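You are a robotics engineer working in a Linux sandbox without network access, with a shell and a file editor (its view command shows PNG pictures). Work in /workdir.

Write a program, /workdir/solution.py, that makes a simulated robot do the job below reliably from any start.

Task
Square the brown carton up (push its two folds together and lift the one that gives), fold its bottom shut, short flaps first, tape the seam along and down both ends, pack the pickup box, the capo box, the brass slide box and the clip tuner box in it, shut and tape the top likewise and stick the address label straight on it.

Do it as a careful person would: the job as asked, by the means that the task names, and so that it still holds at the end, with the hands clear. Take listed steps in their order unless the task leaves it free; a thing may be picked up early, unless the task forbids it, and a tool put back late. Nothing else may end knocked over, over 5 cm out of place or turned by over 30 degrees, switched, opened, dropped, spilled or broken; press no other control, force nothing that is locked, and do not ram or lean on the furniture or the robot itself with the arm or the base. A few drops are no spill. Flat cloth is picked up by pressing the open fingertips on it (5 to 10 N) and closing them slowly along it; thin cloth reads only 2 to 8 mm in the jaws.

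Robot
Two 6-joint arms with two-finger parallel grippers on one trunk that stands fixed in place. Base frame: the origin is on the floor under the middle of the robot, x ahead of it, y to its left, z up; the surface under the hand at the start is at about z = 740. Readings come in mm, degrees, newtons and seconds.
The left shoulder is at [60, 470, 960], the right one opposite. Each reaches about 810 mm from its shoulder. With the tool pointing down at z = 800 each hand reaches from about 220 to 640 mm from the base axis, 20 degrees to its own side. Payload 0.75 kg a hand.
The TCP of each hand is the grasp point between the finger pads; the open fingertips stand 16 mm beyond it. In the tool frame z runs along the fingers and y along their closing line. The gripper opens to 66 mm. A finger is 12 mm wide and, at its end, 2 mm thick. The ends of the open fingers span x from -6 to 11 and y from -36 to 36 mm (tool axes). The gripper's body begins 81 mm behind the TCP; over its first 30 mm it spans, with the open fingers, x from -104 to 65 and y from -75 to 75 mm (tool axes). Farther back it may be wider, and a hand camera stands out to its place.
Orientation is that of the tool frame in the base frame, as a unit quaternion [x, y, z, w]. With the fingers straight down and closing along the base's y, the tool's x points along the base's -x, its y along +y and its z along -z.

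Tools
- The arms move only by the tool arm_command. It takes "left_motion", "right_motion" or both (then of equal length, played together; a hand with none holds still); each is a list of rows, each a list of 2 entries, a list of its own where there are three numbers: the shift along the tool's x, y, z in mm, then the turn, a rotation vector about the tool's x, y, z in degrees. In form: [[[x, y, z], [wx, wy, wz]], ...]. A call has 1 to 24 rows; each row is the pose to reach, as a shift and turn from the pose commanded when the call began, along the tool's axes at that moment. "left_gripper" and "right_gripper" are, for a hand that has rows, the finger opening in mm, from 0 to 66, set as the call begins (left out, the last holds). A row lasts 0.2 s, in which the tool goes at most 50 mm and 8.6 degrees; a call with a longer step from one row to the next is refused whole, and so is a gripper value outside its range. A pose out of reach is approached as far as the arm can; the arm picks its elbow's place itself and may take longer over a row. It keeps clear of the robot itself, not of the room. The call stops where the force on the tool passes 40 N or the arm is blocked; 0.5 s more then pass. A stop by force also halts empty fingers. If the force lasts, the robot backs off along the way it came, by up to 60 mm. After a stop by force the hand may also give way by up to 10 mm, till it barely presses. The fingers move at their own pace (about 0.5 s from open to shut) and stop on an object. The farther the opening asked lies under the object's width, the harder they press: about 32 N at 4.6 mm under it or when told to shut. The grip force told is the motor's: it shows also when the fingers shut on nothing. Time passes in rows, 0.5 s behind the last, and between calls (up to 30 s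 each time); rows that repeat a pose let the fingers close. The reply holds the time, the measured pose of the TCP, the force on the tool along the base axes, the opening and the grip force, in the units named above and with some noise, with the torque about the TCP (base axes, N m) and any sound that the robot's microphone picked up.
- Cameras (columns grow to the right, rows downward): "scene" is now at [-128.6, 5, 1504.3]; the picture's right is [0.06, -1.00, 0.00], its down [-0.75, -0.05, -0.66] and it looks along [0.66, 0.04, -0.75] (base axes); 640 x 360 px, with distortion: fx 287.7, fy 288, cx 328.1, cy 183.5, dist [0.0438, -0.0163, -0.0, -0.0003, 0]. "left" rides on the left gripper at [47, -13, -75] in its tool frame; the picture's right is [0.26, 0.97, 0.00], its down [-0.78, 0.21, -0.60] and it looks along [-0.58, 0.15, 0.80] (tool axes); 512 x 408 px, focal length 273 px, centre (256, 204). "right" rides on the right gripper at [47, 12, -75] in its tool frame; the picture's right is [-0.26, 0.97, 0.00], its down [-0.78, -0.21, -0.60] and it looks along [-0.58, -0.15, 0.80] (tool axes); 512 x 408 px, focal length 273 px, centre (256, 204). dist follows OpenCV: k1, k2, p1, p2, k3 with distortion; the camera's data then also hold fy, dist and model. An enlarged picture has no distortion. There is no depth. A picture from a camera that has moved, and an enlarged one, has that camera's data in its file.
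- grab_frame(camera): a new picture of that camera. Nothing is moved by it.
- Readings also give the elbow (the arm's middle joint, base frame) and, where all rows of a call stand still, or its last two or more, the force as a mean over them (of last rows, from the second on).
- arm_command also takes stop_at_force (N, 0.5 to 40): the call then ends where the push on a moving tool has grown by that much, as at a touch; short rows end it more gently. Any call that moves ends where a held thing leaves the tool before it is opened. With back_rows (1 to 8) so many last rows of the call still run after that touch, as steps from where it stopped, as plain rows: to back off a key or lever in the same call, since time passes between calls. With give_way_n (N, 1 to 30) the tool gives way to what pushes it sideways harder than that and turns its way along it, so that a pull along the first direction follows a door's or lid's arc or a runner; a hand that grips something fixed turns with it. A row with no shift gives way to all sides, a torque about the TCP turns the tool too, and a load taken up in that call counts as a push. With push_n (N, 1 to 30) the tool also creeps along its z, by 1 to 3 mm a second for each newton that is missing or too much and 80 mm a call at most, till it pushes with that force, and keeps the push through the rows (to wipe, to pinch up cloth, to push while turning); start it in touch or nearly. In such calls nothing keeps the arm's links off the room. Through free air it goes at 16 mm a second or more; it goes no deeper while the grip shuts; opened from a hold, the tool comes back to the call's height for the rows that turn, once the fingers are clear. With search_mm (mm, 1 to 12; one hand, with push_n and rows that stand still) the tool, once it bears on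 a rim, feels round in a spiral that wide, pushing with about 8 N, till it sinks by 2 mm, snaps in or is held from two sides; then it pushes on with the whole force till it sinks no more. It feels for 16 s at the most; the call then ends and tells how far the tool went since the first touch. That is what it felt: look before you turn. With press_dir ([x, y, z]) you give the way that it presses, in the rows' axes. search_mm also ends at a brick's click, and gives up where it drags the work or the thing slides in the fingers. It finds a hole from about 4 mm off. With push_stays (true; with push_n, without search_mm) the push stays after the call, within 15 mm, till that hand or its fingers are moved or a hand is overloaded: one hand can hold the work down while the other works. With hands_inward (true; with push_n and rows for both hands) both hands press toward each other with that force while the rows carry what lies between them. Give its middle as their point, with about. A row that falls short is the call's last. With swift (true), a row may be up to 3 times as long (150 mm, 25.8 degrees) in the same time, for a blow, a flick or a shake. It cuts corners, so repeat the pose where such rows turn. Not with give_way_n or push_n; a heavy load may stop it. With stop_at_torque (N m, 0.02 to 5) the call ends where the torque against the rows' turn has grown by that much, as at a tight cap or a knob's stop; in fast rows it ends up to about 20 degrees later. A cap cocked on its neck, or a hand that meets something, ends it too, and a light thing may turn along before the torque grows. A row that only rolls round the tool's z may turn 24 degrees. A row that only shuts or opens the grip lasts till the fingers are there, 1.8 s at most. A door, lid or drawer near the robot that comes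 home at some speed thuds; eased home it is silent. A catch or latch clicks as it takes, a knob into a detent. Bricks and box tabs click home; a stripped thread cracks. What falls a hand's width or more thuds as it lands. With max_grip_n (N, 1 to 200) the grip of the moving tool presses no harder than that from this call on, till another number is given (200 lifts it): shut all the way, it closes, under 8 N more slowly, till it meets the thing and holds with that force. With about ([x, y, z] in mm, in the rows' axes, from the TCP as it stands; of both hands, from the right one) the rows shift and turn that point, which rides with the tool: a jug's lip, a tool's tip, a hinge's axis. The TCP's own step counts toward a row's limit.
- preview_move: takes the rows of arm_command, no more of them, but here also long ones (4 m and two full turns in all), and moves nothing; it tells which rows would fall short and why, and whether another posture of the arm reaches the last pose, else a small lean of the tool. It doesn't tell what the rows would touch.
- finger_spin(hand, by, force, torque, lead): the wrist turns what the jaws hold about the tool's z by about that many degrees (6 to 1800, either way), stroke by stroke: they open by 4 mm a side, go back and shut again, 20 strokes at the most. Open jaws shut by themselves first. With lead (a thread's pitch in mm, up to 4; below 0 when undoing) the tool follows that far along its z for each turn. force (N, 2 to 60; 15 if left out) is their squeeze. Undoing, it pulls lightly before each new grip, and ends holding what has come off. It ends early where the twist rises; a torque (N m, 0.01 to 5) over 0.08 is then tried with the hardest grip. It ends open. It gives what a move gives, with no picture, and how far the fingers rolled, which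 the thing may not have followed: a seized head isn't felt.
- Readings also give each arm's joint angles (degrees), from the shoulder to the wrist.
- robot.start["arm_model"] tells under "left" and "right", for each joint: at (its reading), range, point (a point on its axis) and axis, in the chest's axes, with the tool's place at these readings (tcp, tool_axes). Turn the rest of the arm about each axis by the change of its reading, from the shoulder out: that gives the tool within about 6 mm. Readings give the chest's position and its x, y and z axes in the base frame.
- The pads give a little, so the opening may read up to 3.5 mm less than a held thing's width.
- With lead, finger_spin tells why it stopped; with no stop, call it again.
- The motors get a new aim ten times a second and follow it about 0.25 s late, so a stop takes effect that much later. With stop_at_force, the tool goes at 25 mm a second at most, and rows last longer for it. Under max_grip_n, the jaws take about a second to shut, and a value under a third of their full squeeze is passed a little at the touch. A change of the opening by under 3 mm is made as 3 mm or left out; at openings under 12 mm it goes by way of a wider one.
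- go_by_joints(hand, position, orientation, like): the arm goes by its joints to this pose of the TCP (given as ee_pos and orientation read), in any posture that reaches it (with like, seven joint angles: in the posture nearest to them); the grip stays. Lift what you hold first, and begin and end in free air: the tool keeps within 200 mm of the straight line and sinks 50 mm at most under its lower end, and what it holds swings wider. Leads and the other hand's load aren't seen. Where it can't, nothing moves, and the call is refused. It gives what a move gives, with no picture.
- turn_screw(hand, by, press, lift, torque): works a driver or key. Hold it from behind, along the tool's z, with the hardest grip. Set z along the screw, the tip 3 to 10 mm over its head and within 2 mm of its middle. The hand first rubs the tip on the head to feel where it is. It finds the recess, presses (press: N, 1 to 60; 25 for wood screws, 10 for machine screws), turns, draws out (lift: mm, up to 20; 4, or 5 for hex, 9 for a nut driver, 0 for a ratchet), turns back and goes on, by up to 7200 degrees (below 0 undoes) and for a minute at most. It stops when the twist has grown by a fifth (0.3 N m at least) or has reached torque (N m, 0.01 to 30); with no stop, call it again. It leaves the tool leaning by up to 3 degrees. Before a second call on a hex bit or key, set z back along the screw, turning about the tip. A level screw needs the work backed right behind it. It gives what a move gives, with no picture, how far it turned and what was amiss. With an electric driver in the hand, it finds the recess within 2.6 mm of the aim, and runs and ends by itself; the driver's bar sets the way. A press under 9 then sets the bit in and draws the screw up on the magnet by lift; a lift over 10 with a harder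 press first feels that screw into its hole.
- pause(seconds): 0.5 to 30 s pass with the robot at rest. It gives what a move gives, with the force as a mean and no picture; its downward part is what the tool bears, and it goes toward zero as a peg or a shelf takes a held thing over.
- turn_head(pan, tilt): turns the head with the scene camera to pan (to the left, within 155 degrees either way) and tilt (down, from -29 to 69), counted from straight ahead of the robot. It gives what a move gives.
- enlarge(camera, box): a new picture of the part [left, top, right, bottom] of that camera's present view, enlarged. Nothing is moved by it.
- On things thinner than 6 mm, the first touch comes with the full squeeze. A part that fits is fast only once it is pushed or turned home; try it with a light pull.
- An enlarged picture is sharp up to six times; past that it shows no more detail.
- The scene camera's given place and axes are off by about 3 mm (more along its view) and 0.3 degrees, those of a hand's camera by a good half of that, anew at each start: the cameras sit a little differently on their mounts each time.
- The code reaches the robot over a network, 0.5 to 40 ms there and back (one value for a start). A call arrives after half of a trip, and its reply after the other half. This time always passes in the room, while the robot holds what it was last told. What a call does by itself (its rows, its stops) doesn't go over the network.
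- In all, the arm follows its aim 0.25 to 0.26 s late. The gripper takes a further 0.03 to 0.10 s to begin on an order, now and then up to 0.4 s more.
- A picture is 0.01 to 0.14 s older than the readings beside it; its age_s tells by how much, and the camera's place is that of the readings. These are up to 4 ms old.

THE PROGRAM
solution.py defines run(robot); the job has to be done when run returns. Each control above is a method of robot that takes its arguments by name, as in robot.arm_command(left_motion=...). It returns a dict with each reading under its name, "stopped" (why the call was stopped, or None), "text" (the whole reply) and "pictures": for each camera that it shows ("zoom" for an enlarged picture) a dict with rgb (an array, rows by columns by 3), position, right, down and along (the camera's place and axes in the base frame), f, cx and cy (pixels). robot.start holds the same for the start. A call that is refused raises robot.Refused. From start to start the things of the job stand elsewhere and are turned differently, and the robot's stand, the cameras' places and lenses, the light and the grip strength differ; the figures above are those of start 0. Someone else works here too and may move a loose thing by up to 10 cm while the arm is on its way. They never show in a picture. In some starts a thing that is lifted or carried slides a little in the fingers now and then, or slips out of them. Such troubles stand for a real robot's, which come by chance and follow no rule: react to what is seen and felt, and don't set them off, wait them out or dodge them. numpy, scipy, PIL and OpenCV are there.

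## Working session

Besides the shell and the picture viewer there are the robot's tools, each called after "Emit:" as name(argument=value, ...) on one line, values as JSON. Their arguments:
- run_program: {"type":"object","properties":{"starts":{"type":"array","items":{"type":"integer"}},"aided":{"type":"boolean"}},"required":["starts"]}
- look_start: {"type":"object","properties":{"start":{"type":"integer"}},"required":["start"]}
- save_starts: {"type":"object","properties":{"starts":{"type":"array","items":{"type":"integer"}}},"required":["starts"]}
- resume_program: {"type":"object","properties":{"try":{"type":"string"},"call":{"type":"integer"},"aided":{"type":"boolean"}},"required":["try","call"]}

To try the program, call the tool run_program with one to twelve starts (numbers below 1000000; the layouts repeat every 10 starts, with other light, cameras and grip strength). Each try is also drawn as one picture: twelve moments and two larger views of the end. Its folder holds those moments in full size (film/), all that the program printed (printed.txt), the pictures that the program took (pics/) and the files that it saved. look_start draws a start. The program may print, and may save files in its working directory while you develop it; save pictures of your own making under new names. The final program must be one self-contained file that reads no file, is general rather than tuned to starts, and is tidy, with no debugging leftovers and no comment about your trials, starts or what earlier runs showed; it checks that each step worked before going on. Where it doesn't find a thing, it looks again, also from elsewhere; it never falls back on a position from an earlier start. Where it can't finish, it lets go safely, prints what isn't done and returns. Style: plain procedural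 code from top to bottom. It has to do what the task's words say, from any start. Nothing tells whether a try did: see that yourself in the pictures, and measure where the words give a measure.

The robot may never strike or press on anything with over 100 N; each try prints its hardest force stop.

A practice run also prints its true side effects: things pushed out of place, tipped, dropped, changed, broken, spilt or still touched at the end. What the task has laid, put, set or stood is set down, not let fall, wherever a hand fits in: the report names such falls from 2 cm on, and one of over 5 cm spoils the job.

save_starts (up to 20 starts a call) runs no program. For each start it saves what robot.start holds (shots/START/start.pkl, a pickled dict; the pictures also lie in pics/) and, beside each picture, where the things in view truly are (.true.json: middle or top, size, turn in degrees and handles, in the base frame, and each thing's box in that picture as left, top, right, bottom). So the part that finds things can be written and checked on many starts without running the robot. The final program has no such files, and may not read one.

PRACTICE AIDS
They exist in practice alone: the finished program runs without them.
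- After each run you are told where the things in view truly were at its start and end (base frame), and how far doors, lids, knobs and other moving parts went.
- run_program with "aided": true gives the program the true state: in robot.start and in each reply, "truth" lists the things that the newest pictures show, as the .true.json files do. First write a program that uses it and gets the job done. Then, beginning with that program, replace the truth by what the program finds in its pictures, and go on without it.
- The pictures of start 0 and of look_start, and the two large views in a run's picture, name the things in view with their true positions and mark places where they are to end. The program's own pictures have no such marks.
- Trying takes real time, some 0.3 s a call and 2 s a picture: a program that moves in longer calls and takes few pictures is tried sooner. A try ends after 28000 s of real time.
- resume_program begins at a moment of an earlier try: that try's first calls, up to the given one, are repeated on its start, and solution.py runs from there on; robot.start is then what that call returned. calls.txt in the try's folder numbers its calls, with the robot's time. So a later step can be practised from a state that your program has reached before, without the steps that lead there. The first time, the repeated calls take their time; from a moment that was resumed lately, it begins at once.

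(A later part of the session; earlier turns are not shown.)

View /workdir/tmp/a.png

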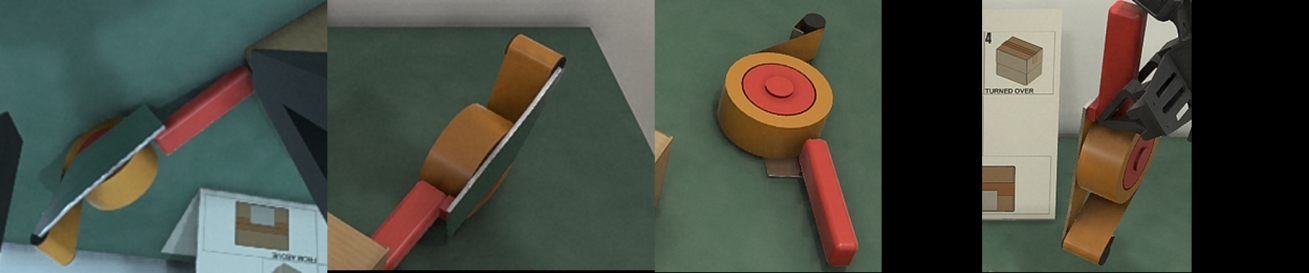

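```bash
cd /workdir && wc -l src/*.py && cat src/10_base.py
```

```text
  434 src/10_base.py
  182 src/20_cam.py
   88 src/30_see.py
  142 src/40_find.py
  145 src/45_carton.py
  158 src/50_boxes.py
  203 src/60_square.py
  138 src/65_flaps.py
  234 src/70_tape.py
  127 src/75_flip.py
  107 src/80_label.py
   77 src/90_run.py
 2035 total
"""Set up the flat carton, pack the four boxes in it, tape it shut and label it.

Lengths are in mm, angles in degrees, forces in N. Poses are 4 x 4 matrices in the base frame.
"""
from itertools import cycle, product
from types import SimpleNamespace

import cv2
import numpy as np
from scipy.optimize import least_squares, minimize
from scipy.spatial.transform import Rotation

HANDS = ("left", "right")
SIDE = {"left": 1, "right": -1}
TABLE = 740.0
X, Y, UP = np.eye(3)
TIP = np.array([0.0, 0.0, 16.0])

# What the program knows about the robot and the room; filled in by run().
S = SimpleNamespace()


class Failed(Exception):
    """A step could not be done."""


def need(condition, what):
    if not condition:
        raise Failed(what)


# ---------------------------------------------------------------- geometry

def vec(*values):
    return np.array(values, float)


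def unit(v):
    return v / np.linalg.norm(v)


def sin(angle):
    return np.sin(np.radians(angle))


def cos(angle):
    return np.cos(np.radians(angle))


def wrap(angle, period=360):
    return (angle + period / 2) % period - period / 2


def heading(angle):
    return vec(cos(angle), sin(angle), 0)


def bearing(v):
    return np.degrees(np.arctan2(v[1], v[0]))


def turn(axis, angle=1.0):
    """Rotation about a unit axis by an angle, or by a rotation vector alone."""
    return cv2.Rodrigues(np.radians(axis * angle))[0]


def turn_vector(rotation):
    return Rotation.from_matrix(rotation).as_rotvec(degrees=True)


def pose(position, rotation=np.eye(3)):
    result = np.eye(4)
    result[:3, :3], result[:3, 3] = rotation, position
    return result


def place(frame, points):
    return np.asarray(points, float) @ frame[:3, :3].T + frame[:3, 3]


def inverse(frame):
    return pose(-frame[:3, 3] @ frame[:3, :3], frame[:3, :3].T)


def shifted(frame, shift):
    return pose(frame[:3, 3] + shift, frame[:3, :3])


def apart(first, last):
    return np.linalg.norm(first[:3, 3] - last[:3, 3])


def turned(first, last):
    return np.linalg.norm(turn_vector(last[:3, :3] @ first[:3, :3].T))


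def between(first, last, share):
    """The pose that is that share of the straight way from one to another."""
    spin = turn_vector(last[:3, :3] @ first[:3, :3].T)
    return pose(first[:3, 3] * (1 - share) + last[:3, 3] * share, turn(spin, share) @ first[:3, :3])


def flat_pose(x, y, yaw, z=TABLE):
    return pose((x, y, z), turn(UP, yaw))


def axes(along, closing):
    """Tool axes from the direction of the fingers and, roughly, their closing line."""
    z = unit(along)
    y = unit(closing - z * (closing @ z))
    return np.column_stack([np.cross(y, z), y, z])


def pointing(yaw, pitch=0.0):
    """Tool axes with the fingers swung up from straight down toward the bearing yaw."""
    return axes(heading(yaw) * sin(pitch) - UP * cos(pitch), heading(yaw + 90))


def tip_at(point, rotation):
    return pose(point - rotation @ TIP, rotation)


# ---------------------------------------------------------------- model of the arms

UPPER_ARM, FOREARM, WRIST, CRANK = 305.9, 300.0, 199.7, 11.22
LIMITS = vec([-175, -104, 2, -175, -105, -175], [108, 70, 178, 175, 126, 175])
STIFFNESS = vec(80, 250, 250, 60, 100, 20)          # N m per radian
FRICTION = vec(0.28, 0.1, 0.21, 0.09, 0.1, 0.36)    # degrees of lag without load
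READ_JOINTS = [0, 1, 3, 4, 5, 6]


def shoulder(hand):
    return vec(60, 470 * SIDE[hand], 960)


def chain(hand, joints):
    """The tool's pose, and each joint's axis and a point on it."""
    s = -SIDE[hand]
    waist = turn(UP, s * joints[0])
    forearm = waist @ turn(Y, joints[1] + joints[2])
    rolled = forearm @ turn(UP, s * joints[3])
    tool = rolled @ turn(Y, joints[4]) @ turn(UP, s * joints[5])
    root = shoulder(hand)
    elbow = root + waist @ turn(Y, joints[1] + CRANK)[:, 2] * UPPER_ARM
    wrist = elbow + forearm[:, 2] * FOREARM
    lines = np.array([s * UP, waist[:, 1], waist[:, 1], s * forearm[:, 2], rolled[:, 1], s * tool[:, 2]])
    return pose(wrist + tool[:, 2] * WRIST, tool), lines, np.array([root, root, elbow, wrist, wrist, wrist])


def read_pose(hand, joints):
    """The tool's pose as the robot reckons it."""
    return chain(hand, joints)[0]


def tool_pose(hand, joints):
    """The tool's true pose at these true joint angles."""
    return S.base[hand] @ read_pose(hand, joints)


def joints_for(hand, goal, near=None):
    """Joint angles for a pose: those nearest to near, else with the wrist bent down. None if too far."""
    s, goal = -SIDE[hand], inverse(S.base[hand]) @ goal
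    wrist = place(goal, -WRIST * UP) - shoulder(hand)
    reach = np.linalg.norm(wrist)
    if not 60 < reach < UPPER_ARM + FOREARM - 3:
        return None
    waist, drop = bearing(wrist), np.degrees(np.arccos(wrist[2] / reach))
    a, b = (np.degrees(np.arccos((m * m + reach * reach - n * n) / (2 * m * reach)))
            for m, n in ((UPPER_ARM, FOREARM), (FOREARM, UPPER_ARM)))
    rest = (turn(UP, waist) @ turn(Y, drop + b)).T @ goal[:3, :3]
    down = vec(s * waist, drop - a - CRANK, a + b + CRANK, s * bearing(rest[:, 2]),
               np.degrees(np.arccos(np.clip(rest[2, 2], -1, 1))), s * bearing((-rest[2, 0], rest[2, 1])))
    if near is None:
        return down
    options = [near + wrap(q - near) for q in (down, down * vec(1, 1, 1, 1, -1, 1) + vec(0, 0, 0, 180, 0, 180))]
    return min(options, key=lambda q: np.abs(q - near).sum())


def joint_margin(hand, joints):
    """How many degrees a posture is from the joint limits and from a straight wrist or elbow."""
    if joints is None:
        return -99.0
    read = joints - S.offset[hand]
    return min((read - LIMITS[0]).min(), (LIMITS[1] - read).min(), abs(read[4]) - 5, read[2] - 20)


def path_joints(hand, poses):
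    """The first posture for a sequence of poses, and the smallest joint margin along it."""
    first = joints = joints_for(hand, poses[0])
    margin = joint_margin(hand, joints)
    for goal in poses[1:]:
        if joints is not None:
            joints = joints_for(hand, goal, joints)
            margin = min(margin, joint_margin(hand, joints))
    return first, margin


def spring_lead(hand, joints, force):
    """How far each joint has to be led to bear its load and the force, and its friction lag."""
    tool, lines, points = chain(hand, joints)

    def torque(point, pull):
        return (lines * np.cross(point - points, pull)).sum(1) / 1000

    own = (torque(points[2], 3.65 * UP) * vec(1, 1, 0, 0, 0, 0) + torque(points[3], 3.74 * UP)
           + torque(place(tool, (-10, 0, 100 - WRIST)), 4.86 * UP))
    weight, middle = S.load[hand]
    extra = torque(place(tool, middle), weight * UP) + torque(place(tool, S.contact[hand]), force)
    return np.degrees((own + extra) / STIFFNESS), FRICTION + 0.275 * np.degrees(np.abs(2 * own + extra) / STIFFNESS)


# ---------------------------------------------------------------- keeping clear

def hand_points(gap):
    """Points on the outline of the fingers and the gripper's body, in the tool frame."""
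    points = [(x, s * (gap / 2 + 2 + 0.4 * back), 16 - back) for s in (1, -1) for back in (0, 12, 25, 45, 66)
              for x in (-2 - 0.38 * back, 9 + 0.3 * back)]
    points += [(x, y, z) for y in (-76, -38, 0, 38, 76) for x, z in ((-20, -74), (20, -74), (-36, -100), (30, -100))]
    points += [(x, y, z) for x, z in ((58, -72), (66, -84), (-62, -113), (-102, -94), (-116, -120), (-75, -140),
                                      (30, -200), (-35, -200)) for y in (-25, 0, 25)]
    return np.array(points, float)


def block(frame, size):
    """An obstacle: a box of that size standing on the frame's origin."""
    return frame, np.asarray(size, float)


def clearance(points, blocks):
    """The smallest distance of the points from the blocks, below zero inside one."""
    least = 999.0
    for frame, size in blocks:
        out = np.abs(place(inverse(frame), points) - UP * size / 2) - size / 2
        least = min(least, (np.linalg.norm(np.maximum(out, 0), axis=1) + np.minimum(out.max(1), 0)).min())
    return least


def arm_points(hand, joints):
    tool, _, points = chain(hand, joints)
    forearm = np.linspace(points[2], points[3], 7) - 35 * UP
    return place(S.base[hand], np.vstack([place(tool, hand_points(S.gap[hand])), place(tool, S.held[hand]), forearm]))


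def other(hand):
    return HANDS[hand == "left"]


def room_for(hand, postures):
    """The smallest clearance of the arm in these postures from the room and from the other arm."""
    points = np.vstack([arm_points(hand, joints) for joints in postures])
    partner = arm_points(other(hand), S.joints[other(hand)])
    return min(clearance(points, S.blocks.values()), np.linalg.norm(points[:, None] - partner, axis=2).min() - 35)


# ---------------------------------------------------------------- moving

def read_joints(hand):
    return np.array(S.reading[hand + "_joint angles"])[READ_JOINTS]


def actual(hand):
    """Where the tool truly is."""
    joints = read_joints(hand)
    read = pose(S.reading[hand + "_ee_pos"], Rotation.from_quat(S.reading[hand + "_orientation"]).as_matrix())
    return tool_pose(hand, joints + S.offset[hand]) @ inverse(read_pose(hand, joints)) @ read


def aim(hand):
    """Where the tool is meant to be."""
    return tool_pose(hand, S.joints[hand])


def lag(hand):
    """How far the tool is from where it is meant to be."""
    return actual(hand)[:3, 3] - aim(hand)[:3, 3]


def gap_of(hand):
    return S.reading[hand + "_finger_gap"]


def adopt_reading(hand):
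    """Carry on from where the arm stands, as the robot does after a stop."""
    S.joints[hand], S.force[hand], S.way[hand] = read_joints(hand) + S.offset[hand], np.zeros(3), np.zeros(6)
    S.sent[hand] = read_pose(hand, read_joints(hand) + spring_lead(hand, S.joints[hand], np.zeros(3))[0])
    S.adrift.add(hand)


def anchor_command(hand):
    """Give the arm an absolute command where it stands, since rows are only relative to the last one."""
    adopt_reading(hand)
    S.reading = S.robot.go_by_joints(hand=hand, position=S.sent[hand][:3, 3].tolist(),
                                     orientation=Rotation.from_matrix(S.sent[hand][:3, :3]).as_quat().tolist(),
                                     like=np.insert(read_joints(hand), 2, 0).tolist())
    S.adrift.discard(hand)


def commands_for(hand, steps):
    """The poses to command so that the soft arm truly follows these (joints, force) steps, and its joints' ways."""
    last, way = S.joints[hand] + spring_lead(hand, S.joints[hand], S.force[hand])[0], S.way[hand]
    commands = []
    for joints, force in steps:
        lead, friction = spring_lead(hand, joints, force)
        way, last = np.clip(way + (joints + lead - last) / 0.15, -1, 1), joints + lead
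        commands.append((read_pose(hand, np.clip(last - S.offset[hand] + way * friction, *LIMITS)), way))
    return commands


def rows_fit(hand, commands):
    poses = [S.sent[hand]] + [command for command, _ in commands]
    return all(apart(a, b) < 49 and turned(a, b) < 8.4 for a, b in zip(poses, poses[1:]))


def halved(hand, steps):
    pairs = zip([(S.joints[hand], S.force[hand])] + steps, steps)
    return [step for a, b in pairs for step in (((a[0] + b[0]) / 2, (a[1] + b[1]) / 2), b)]


def play(steps, grips, options):
    """Send equally long lists of (joints, force) steps. Returns why they were stopped, or None."""
    for _ in range(3):
        commands = {hand: commands_for(hand, steps[hand]) for hand in steps}
        if all(rows_fit(hand, commands[hand]) for hand in steps):
            break
        steps = {hand: halved(hand, steps[hand]) for hand in steps}
    else:
        raise Failed("a move was too abrupt for the arm")
    for start in range(0, len(next(iter(steps.values()))), 24):
        request = dict(options)
        for hand in steps:
            rows = [inverse(S.sent[hand]) @ command for command, _ in commands[hand][start:start + 24]]
            request[hand + "_motion"] = [[row[:3, 3].tolist(), turn_vector(row[:3, :3]).tolist()] for row in rows]
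            if hand in grips:
                request[hand + "_gripper"] = S.gap[hand] = float(grips[hand])
        S.reading = S.robot.arm_command(**request)
        S.heard += S.reading.get("heard") or ""
        stopped = S.reading["stopped"] or next((key for key in S.reading if "out of reach" in key), None)
        for hand in steps:
            S.joints[hand], S.force[hand] = steps[hand][start:start + 24][-1]
            S.sent[hand], S.way[hand] = commands[hand][start:start + 24][-1]
        for hand in HANDS if S.reading["stopped"] else steps if stopped or "push_n" in options else ():
            adopt_reading(hand)
        if stopped:
            return stopped
    return None


def move(left=None, right=None, step=25.0, swing=6.0, hold=0, grips=None, **options):
    """Move along straight lines through waypoints, each a pose or a pair of pose and force to exert.

    step and swing are the most mm and degrees per row. Returns why the move was stopped, or None.
    """
    grips = grips or {}
    ways = {hand: way for hand, way in zip(HANDS, (left, right)) if way is not None or hand in grips}
    for hand, way in ways.items():
        way = [(aim(hand), S.force[hand])] + ([] if way is None else way if isinstance(way, list) else [way])
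        ways[hand] = [point if isinstance(point, tuple) else (point, np.zeros(3)) for point in way]
    steps = {hand: [] for hand in ways}
    for index in range(max(2, *map(len, ways.values())) - 1):
        legs = {hand: (way[min(index, len(way) - 1)], way[min(index + 1, len(way) - 1)]) for hand, way in ways.items()}
        count = max(max(apart(a[0], b[0]) / step, turned(a[0], b[0]) / swing, np.linalg.norm(b[1] - a[1]) / 3, 1)
                    for a, b in legs.values())
        for hand, (a, b) in legs.items():
            for t in np.linspace(0, 1, int(np.ceil(count)) + 1)[1:]:
                joints = joints_for(hand, between(a[0], b[0], t), steps[hand][-1][0] if steps[hand] else S.joints[hand])
                need(joints is not None, f"the {hand} hand cannot reach far enough")
                steps[hand].append((joints, a[1] * (1 - t) + b[1] * t))
    return play({hand: rows + rows[-1:] * hold for hand, rows in steps.items()}, grips, options)


def grip(hand, gap, **options):
    move(grips={hand: gap}, hold=3, **options)


def nudge(hand, *shifts, **options):
    """Shift the tool, without force, through these offsets from where it is meant to be."""
    return move(**{hand: [shifted(aim(hand), shift) for shift in shifts]}, **options)


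def push(hand, direction, force, goal=None, **options):
    """Let the tool feel its way in a direction till it pushes with that force, and keep it up on the way to goal."""
    return move(**{hand: goal or aim(hand)}, push_n=force, press_dir=(direction @ S.sent[hand][:3, :3]).tolist(),
                **options)


def sweep(hand, start, end, pace):
    """Postures on the straight line in joint space, close enough together to be rows."""
    coarse = [tool_pose(hand, joints) for joints in np.linspace(start, end, 9)]
    count = 8 * max(max(apart(a, b) / 36, turned(a, b) / 6.2) for a, b in zip(coarse, coarse[1:]))
    count = int(np.ceil(max(count, np.abs(end - start).max() / 9, 1e-3) / pace))
    return list(np.linspace(start, end, count + 1)[1:])


def raised(hand, joints, height):
    """The posture with the tool that much higher, drawn in toward the shoulder as far as need be."""
    tool = tool_pose(hand, joints)
    inward = unit((shoulder(hand) - place(tool, -WRIST * UP)) * vec(1, 1, 0))
    for pull in range(0, height + 1, 20):
        higher = joints_for(hand, shifted(tool, UP * height + inward * pull), joints)
        if higher is not None and higher[2] > 30:
            return np.r_[higher[:3], higher[3:] if joint_margin(hand, higher) > 2 else joints[3:]]
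    return joints


def travel(hand, goal, gap=None, pace=1.0):
    """Take the arm through free air to a pose or a posture, as high over the things as it has to."""
    end = joints_for(hand, goal) if goal.ndim == 2 else goal
    need(joint_margin(hand, end) > 0, f"the {hand} hand cannot take the pose that it needs")
    if hand in S.adrift:
        anchor_command(hand)
    start = S.joints[hand]
    enough = min(30, room_for(hand, [start]) - 2, room_for(hand, [end]) - 2)
    routes = []
    for first, last in ((0, 0), (0, 2), (2, 0), (2, 2), (0, 5), (5, 0), (2, 5), (5, 2), (5, 5), (8, 8)):
        stops = [raised(hand, start, 36 * k) for k in range(first + 1)]
        stops += [raised(hand, end, 36 * k) for k in range(last, -1, -1)]
        legs = [sweep(hand, a, b, pace) for a, b in zip(stops, stops[1:])]
        room = room_for(hand, sum(legs, []))
        routes.append((max(enough - room, 0) + max(22 - room_for(hand, legs[first]), 0) / 4, room, sum(legs, [])))
        if routes[-1][0] == 0:
            break
    _, room, route = min(routes, key=lambda entry: entry[0])
    need(room >= min(enough, 5), f"there is no free way for the {hand} hand")
    stopped = play({hand: [(joints, np.zeros(3)) for joints in route]}, {} if gap is None else {hand: gap}, {})
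    if stopped and np.abs(S.joints[hand] - start).max() > 5:
        return travel(hand, end, pace=pace)
    need(not stopped, f"the {hand} arm was stopped on its way: {stopped}")


def park(*hands):
    """Take hands out of the head camera's view of the table."""
    for hand in hands:
        travel(hand, pose((270, 500 * SIDE[hand], 1100), pointing(0)))
```

```bash
cd /workdir && cat src/70_tape.py src/90_run.py
```

```text
# ---------------------------------------------------------------- taping

GUN_GRIP = pose((-177, 33.6, 1), pointing(180, -35))
GUN_PARTS = ("roll", "handle", "roller")
ROLLER = 12.0
NOSE = np.vstack([drum(0, 0, ROLLER, -24, 24), prism(vec([-11, -6], [-9, -5], [-57, 85], [-59, 84]), -24, 24)])
END = LENGTH / 2 + 3
WALL, OVER, TAPE_DOWN = END + ROLLER, ROLLER + 1.5, 55.0


def gun_way(gun, held):
    """Tool poses from above down to the lying gun, turned a little if the wrist needs that."""
    tool = gun @ held
    ways = [[pose(tool[:3, 3] + UP * z, turn(UP, yaw) @ tool[:3, :3] @ turn(Y, z / 6)) for z in (70, 35, 0)]
            for yaw in sorted(range(-14, 15), key=abs)]
    return max(ways, key=lambda way: min(path_joints("right", way)[1], 4))


def gun_hand_points(gun):
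    return np.vstack([place(tool, hand_points(66)) for tool in gun_way(gun, GUN_GRIP)])


def gun_draw(gun):
    """How far the gun has to be drawn away from the robot's stand before the hand can take it."""
    points, along = gun_hand_points(gun), gun[:3, 0]
    draw = next((far for far in range(0, 150, 5) if clearance(points + along * far, [S.blocks["stand"]]) > 7), 0)
    return along * (draw + 6 * (draw > 0))


def slide_gun(goal):
    """Take the lying gun by its neck from above and slide it to the goal."""
    held = pose((-192, 33.6, 1), pointing(0, 8))
    travel("right", shifted(S.gun @ held, UP * 70), 50)
    if gun_still_there() and not move(right=S.gun @ held, step=8, hold=1):
        grip("right", 0)
        move(right=shifted(goal @ held, UP * 2), step=6, swing=2, hold=1)
        grip("right", 50)
    nudge("right", UP * 70)
    park("right")


def see_gun():
    gun = seek(find_gun, S.gun[:3, 3])
    need(gun is not None, "the tape gun was not found")
    note_gun(gun)
    return gun


def gun_still_there():
    again = find_gun(look(place(S.gun, ROLL_AT), 520))
    return again is not None and np.linalg.norm(place(again, ROLL_AT) - place(S.gun, ROLL_AT)) < 8


def holds_gun():
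    return 15 < gap_of("right") < 27


def hold_gun(held):
    """Note how the gun sits in the right hand."""
    S.gun_grip = held
    S.held["right"] = place(inverse(held), np.vstack([ROLL[:16, 0], ROLL[:16, 3], HANDLE[:4, 0], [0 * X]]))
    S.load["right"], S.contact["right"] = (5.5, place(inverse(held), (-120, 48, 0))), inverse(held)[:3, 3]


def take_gun():
    homes = []
    for _ in range(6):
        gun = see_gun()
        if gun_draw(gun).any():
            homes.append(gun)
            slide_gun(shifted(gun, gun_draw(gun)))
            continue
        way = gun_way(gun, GUN_GRIP)
        travel("right", way[0], 66)
        if gun_still_there():
            stopped = move(right=way[1:], step=8, hold=1)
            grip("right", 66 if stopped else 0)
            if holds_gun():
                for part in GUN_PARTS:
                    del S.blocks[part]
                S.gun, S.gun_place, S.gun_home = None, gun, (homes + [gun])[0]
                hold_gun(GUN_GRIP)
                move(right=way[1::-1], step=8)
                S.busy.add("right")
                return need(holds_gun(), "the tape gun slipped out of the fingers")
            grip("right", 66)
            move(right=way[1::-1])
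        park("right")
    raise Failed("the tape gun could not be gripped")


def gun_in_hand(view, tool):
    """How the gun sits in the fingers, in which it may have tipped and slid; None if it is not seen there."""
    masks = colours(view)
    parts = [(np.vstack([ROLL, NOSE]), evidence(masks, "orange", "red") + 1.3 * masks["brown"] - masks["white"]),
             (HANDLE, evidence(masks, "red") - masks["white"])]

    def held(values):
        return GUN_GRIP @ pose(values[:3], turn(values[3:]))

    def merit(values):
        fit = sum(covered(view, place(tool @ inverse(held(values)), faces), weights) for faces, weights in parts)
        return fit - np.sum((values / (2, 0.3, 2, 0.3, 4, 0.3)) ** 2)

    guesses = [vec(x, 0, z, 0, tip, 0) for tip in range(-24, 25, 6) for x in (-10, 0, 10) for z in (-10, 0, 10)]
    values = climb(merit, max(guesses, key=merit), vec(4, 1, 4, 1, 3, 1), 3)[0]
    roll = outline(view, place(tool @ inverse(held(values)), ROLL))
    return held(values) if cv2.mean(parts[0][1], roll)[0] > 0.35 else None


def put_gun_back():
    way = gun_way(S.gun_place, pose(S.gun_grip[:3, 3] * (1, 1, 0), GUN_GRIP[:3, :3]))
    travel("right", way[0], pace=0.6)
    move(right=[way[1], shifted(way[2], UP * 12)], step=6)
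    S.load["right"] = (0.0, TIP)
    move(right=way[2], step=3, hold=1)
    grip("right", 66)
    empty_hand("right")
    move(right=way[1::-1])
    note_gun(S.gun_place)
    S.busy.discard("right")
    park("right")
    if apart(see_gun(), S.gun_home) > 18:
        slide_gun(S.gun_home)
        see_gun()


def roller_at(top, along, height, lean, force=np.zeros(3)):
    """A waypoint with the gun's roller over the seam's line and its handle leaning toward the near end."""
    nose = X * sin(lean) - UP * cos(lean)
    return at(top, pose((along, 0, height), np.column_stack([nose, np.cross(-Y, nose), -Y])) @ S.gun_grip, force)


def beside_tape(aside, height):
    """The left fingers where they press on the carton once the gun has passed."""
    return tip_at(vec(35, 55 + aside, 6 + height), pointing(-48, 48))


def roll(top, *stations, brace=None, step=6):
    """Take the roller through stations; the left hand, if it braces the carton, pushes so hard along the seam."""
    holding = None if brace is None else (aim("left"), top[:3, 0] * brace - UP * 17)
    return move(left=holding, right=[roller_at(top, *station) for station in stations], step=step, swing=3, hold=1)


def roller_place(top):
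    return place(inverse(top), gun_pose()[:3, 3])


def start_tape(rim, force):
    """Roll the tape's end up the far wall and onto the seam. The push may slide the carton, so it is looked at anew."""
    top = see_carton(rim, [SHUT])[0]
    roll(top, (WALL + 25, -35, -15), (WALL + 4, -TAPE_DOWN, -15), brace=0, step=12)
    roll(top, (WALL, -TAPE_DOWN, -15, -X * force), brace=force - 4.5)
    roll(top, (WALL, 0, -10, -X * force), (WALL - 4, OVER + 2, 0, -X * 4), (END - 16, OVER + 4, 15), brace=3)
    for inset in (16, 28, 40):
        top = see_carton(rim, [SHUT])[0]
        roll(top, (END - inset, OVER + 3, 18), (END - inset, OVER, 20, -UP * 12), brace=0)
        if roller_place(top)[2] > 3:
            roll(top, (70, OVER, 22, -UP * 12))
            return top
        roll(top, (WALL, OVER, 15), (END, OVER + 8, 15))
    raise Failed("the roller could not be brought onto the seam")


def end_tape(top, force):
    """Roll the tape along the seam and down the near wall, and cut it there."""
    lifted = shifted(aim("left"), UP * 35 - top[:3, 0] * 20)
    move(left=[lifted, top @ tip_at(vec(-60, 140, 45), pointing(-10, 30)), top @ beside_tape(80, 35)], step=20)
    roll(top, (-50, OVER, 28, -UP * 12), step=8)
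    move(left=[top @ beside_tape(0, 25), top @ beside_tape(0, 6), at(top, beside_tape(0, 0), -UP * 17)], step=10,
         grips={"left": 0}, hold=1)
    roll(top, (8 - END, OVER, 32, -UP * 12), (-END, OVER, 48, -UP * 8), (-WALL, 0, 58, -UP * 2))
    for beyond in (4, 10, 16, 22):
        roll(top, (-WALL - beyond, -14, 62))
        if roller_place(top)[2] < -5:
            break
    roll(top, (-WALL, -14, 62, X * force), brace=4.5 - force)
    roll(top, (-WALL, 7 - TAPE_DOWN, 62, X * force), step=4)
    S.heard = ""
    for lean in (45, 35, 27, 20):
        if "snap" not in S.heard:
            roll(top, (-WALL, 7 - TAPE_DOWN, lean, X * 5))
    clear = roller_at(top, -WALL - 35, 7 - TAPE_DOWN, 35)[0]
    move(right=[shifted(clear, top[:3, :3] @ shift) for shift in vec([0, 0, 0], [0, -70, 55], [70, -170, 65])], step=15)
    nudge("left", UP * 70)
    S.busy.discard("left")


def tape_seam(rim, force):
    take_gun()
    top = see_carton(rim, [SHUT])[0]
    travel("right", roller_at(top, END + 55, 40, 5)[0], pace=0.6)
    need(holds_gun(), "the tape gun slipped out of the fingers")
    held = gun_in_hand(look(place(top, (END + 40, 0, 170)), 400), actual("right"))
    need(held is not None, "the tape gun was lost")
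    hold_gun(held)
    move(right=roller_at(top, END + 45, 20, 0))
    end_tape(start_tape(rim, force), force)
    put_gun_back()
    park("left")


def under_tape(view, top, end=0):
    """The share of the seam that is under tape, or that of the upper part of the far (1) or near (-1) wall."""
    strip = cuboid(vec(0, 12, 28), END * end, 0, -33) if end else cuboid(vec(LENGTH - 10, 12, 0), low=3)
    return cv2.mean(colours(view)["orange"].astype(np.float32), outline(view, place(top, strip)))[0]


def is_taped(rim):
    """Whether the tape shows along the seam and down both ends. The far end is looked at from the right hand."""
    top, angles = see_carton(rim)
    view = look(top[:3, 3], 360)
    if angles.min() < 80 or min(under_tape(view, top), under_tape(view, top, -1)) < 0.9:
        return False
    eye, wall = place(top, [(END + 110, -150, 50), (END, 0, -25)])
    postures = [joints_for("right", pose(eye, axes(wall - eye, -UP) @ turn(UP, spin)) @ inverse(S.mount["right"]))
                for spin in range(0, 360, 30)]
    postures = [joints for joints in postures if joint_margin("right", joints) > 5]
    travel("right", max(postures, key=lambda joints: room_for("right", [joints])), 66)
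    share = under_tape(hand_look("right"), top, 1)
    park("right")
    return share > 0.8


def seal(rim):
    """Shut the flaps that are uppermost and tape them, if need be once more and harder."""
    for force in (7.5, 9, 10):
        shut_flaps(rim)
        tape_seam(rim, force)
        if is_taped(rim):
            return
    raise Failed("the tape did not stick all along the seam and down both ends")

# ---------------------------------------------------------------- the job

def begin(robot):
    S.robot, S.reading, S.heard, S.adrift = robot, robot.start, "", set(HANDS)
    S.head_error, S.gun, S.busy, S.unpacked = np.eye(4), None, set(), list(BOXES)
    S.blocks = {"table": block(flat_pose(600, 0, 0, TABLE - 200), (1200, 2400, 200)),
                "stand": block(flat_pose(0, 0, 0, 633), (360, 1400, 200))}
    for name in ("offset", "joints", "force", "way", "sent", "gap", "load", "contact", "held", "base", "mount",
                 "mount_error", "white"):
        setattr(S, name, {})
    for hand in HANDS:
        S.offset[hand], S.base[hand], S.gap[hand] = np.zeros(6), np.eye(4), gap_of(hand)
        empty_hand(hand)
        view = as_view(robot.start["pictures"][hand], hand)
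        S.mount[hand], S.white[hand] = inverse(actual(hand)) @ view.frame, white_point(view)
        anchor_command(hand)


def look_around():
    note_backdrop()
    S.work = flat_pose(max(405, S.table_edge + 105), -72, -36)


def let_go():
    """Set down what the hands hold, open them and take them out of the way."""
    for hand in HANDS[::-1]:
        if hand == "right" and S.gun is None:
            if holds_gun():
                nudge(hand, UP * 40, step=10)
                put_gun_back()
            else:
                note_gun(S.gun_place)
        elif len(S.held[hand]):
            height = int(place(aim(hand), S.held[hand])[:, 2].min() - TABLE)
            lower_box(hand, shifted(aim(hand), -UP * height), height)
        empty_hand(hand)
        move(**{hand: actual(hand)}, grips={hand: max(S.gap[hand], min(gap_of(hand) + 12, 66))}, hold=3)
        S.busy.discard(hand)
    park(*HANDS)


STEPS = (("calibrate the arms", calibrate),
         ("look at the table", look_around),
         ("square the carton up", square_carton),
         ("stand it bottom up", stand_carton),
         ("shut and tape its bottom", lambda: seal(BOTTOM_UP)),
         ("turn it over", flip_carton),
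         ("pack the boxes", pack_boxes),
         ("shut and tape its top", lambda: seal(UPRIGHT)),
         ("lay the label on it", lay_label),
         ("press the label down", smooth_label))


def attempt(action):
    """Do something. Returns what went wrong, or None."""
    try:
        action()
    except (Failed, S.robot.Refused, ValueError, cv2.error) as trouble:
        return str(trouble) or "an unknown fault"
    return None


def run(robot):
    begin(robot)
    for index, (name, step) in enumerate(STEPS):
        for _ in range(4):
            S.blocked = []
            trouble = attempt(step)
            if trouble is None:
                break
            print(f"Trouble in the step '{name}': {trouble}.")
            attempt(let_go)
        else:
            print("Not done:", "; ".join(name for name, _ in STEPS[index:]) + ".")
            return
    print("Done: the carton is packed, taped and labelled.")
```

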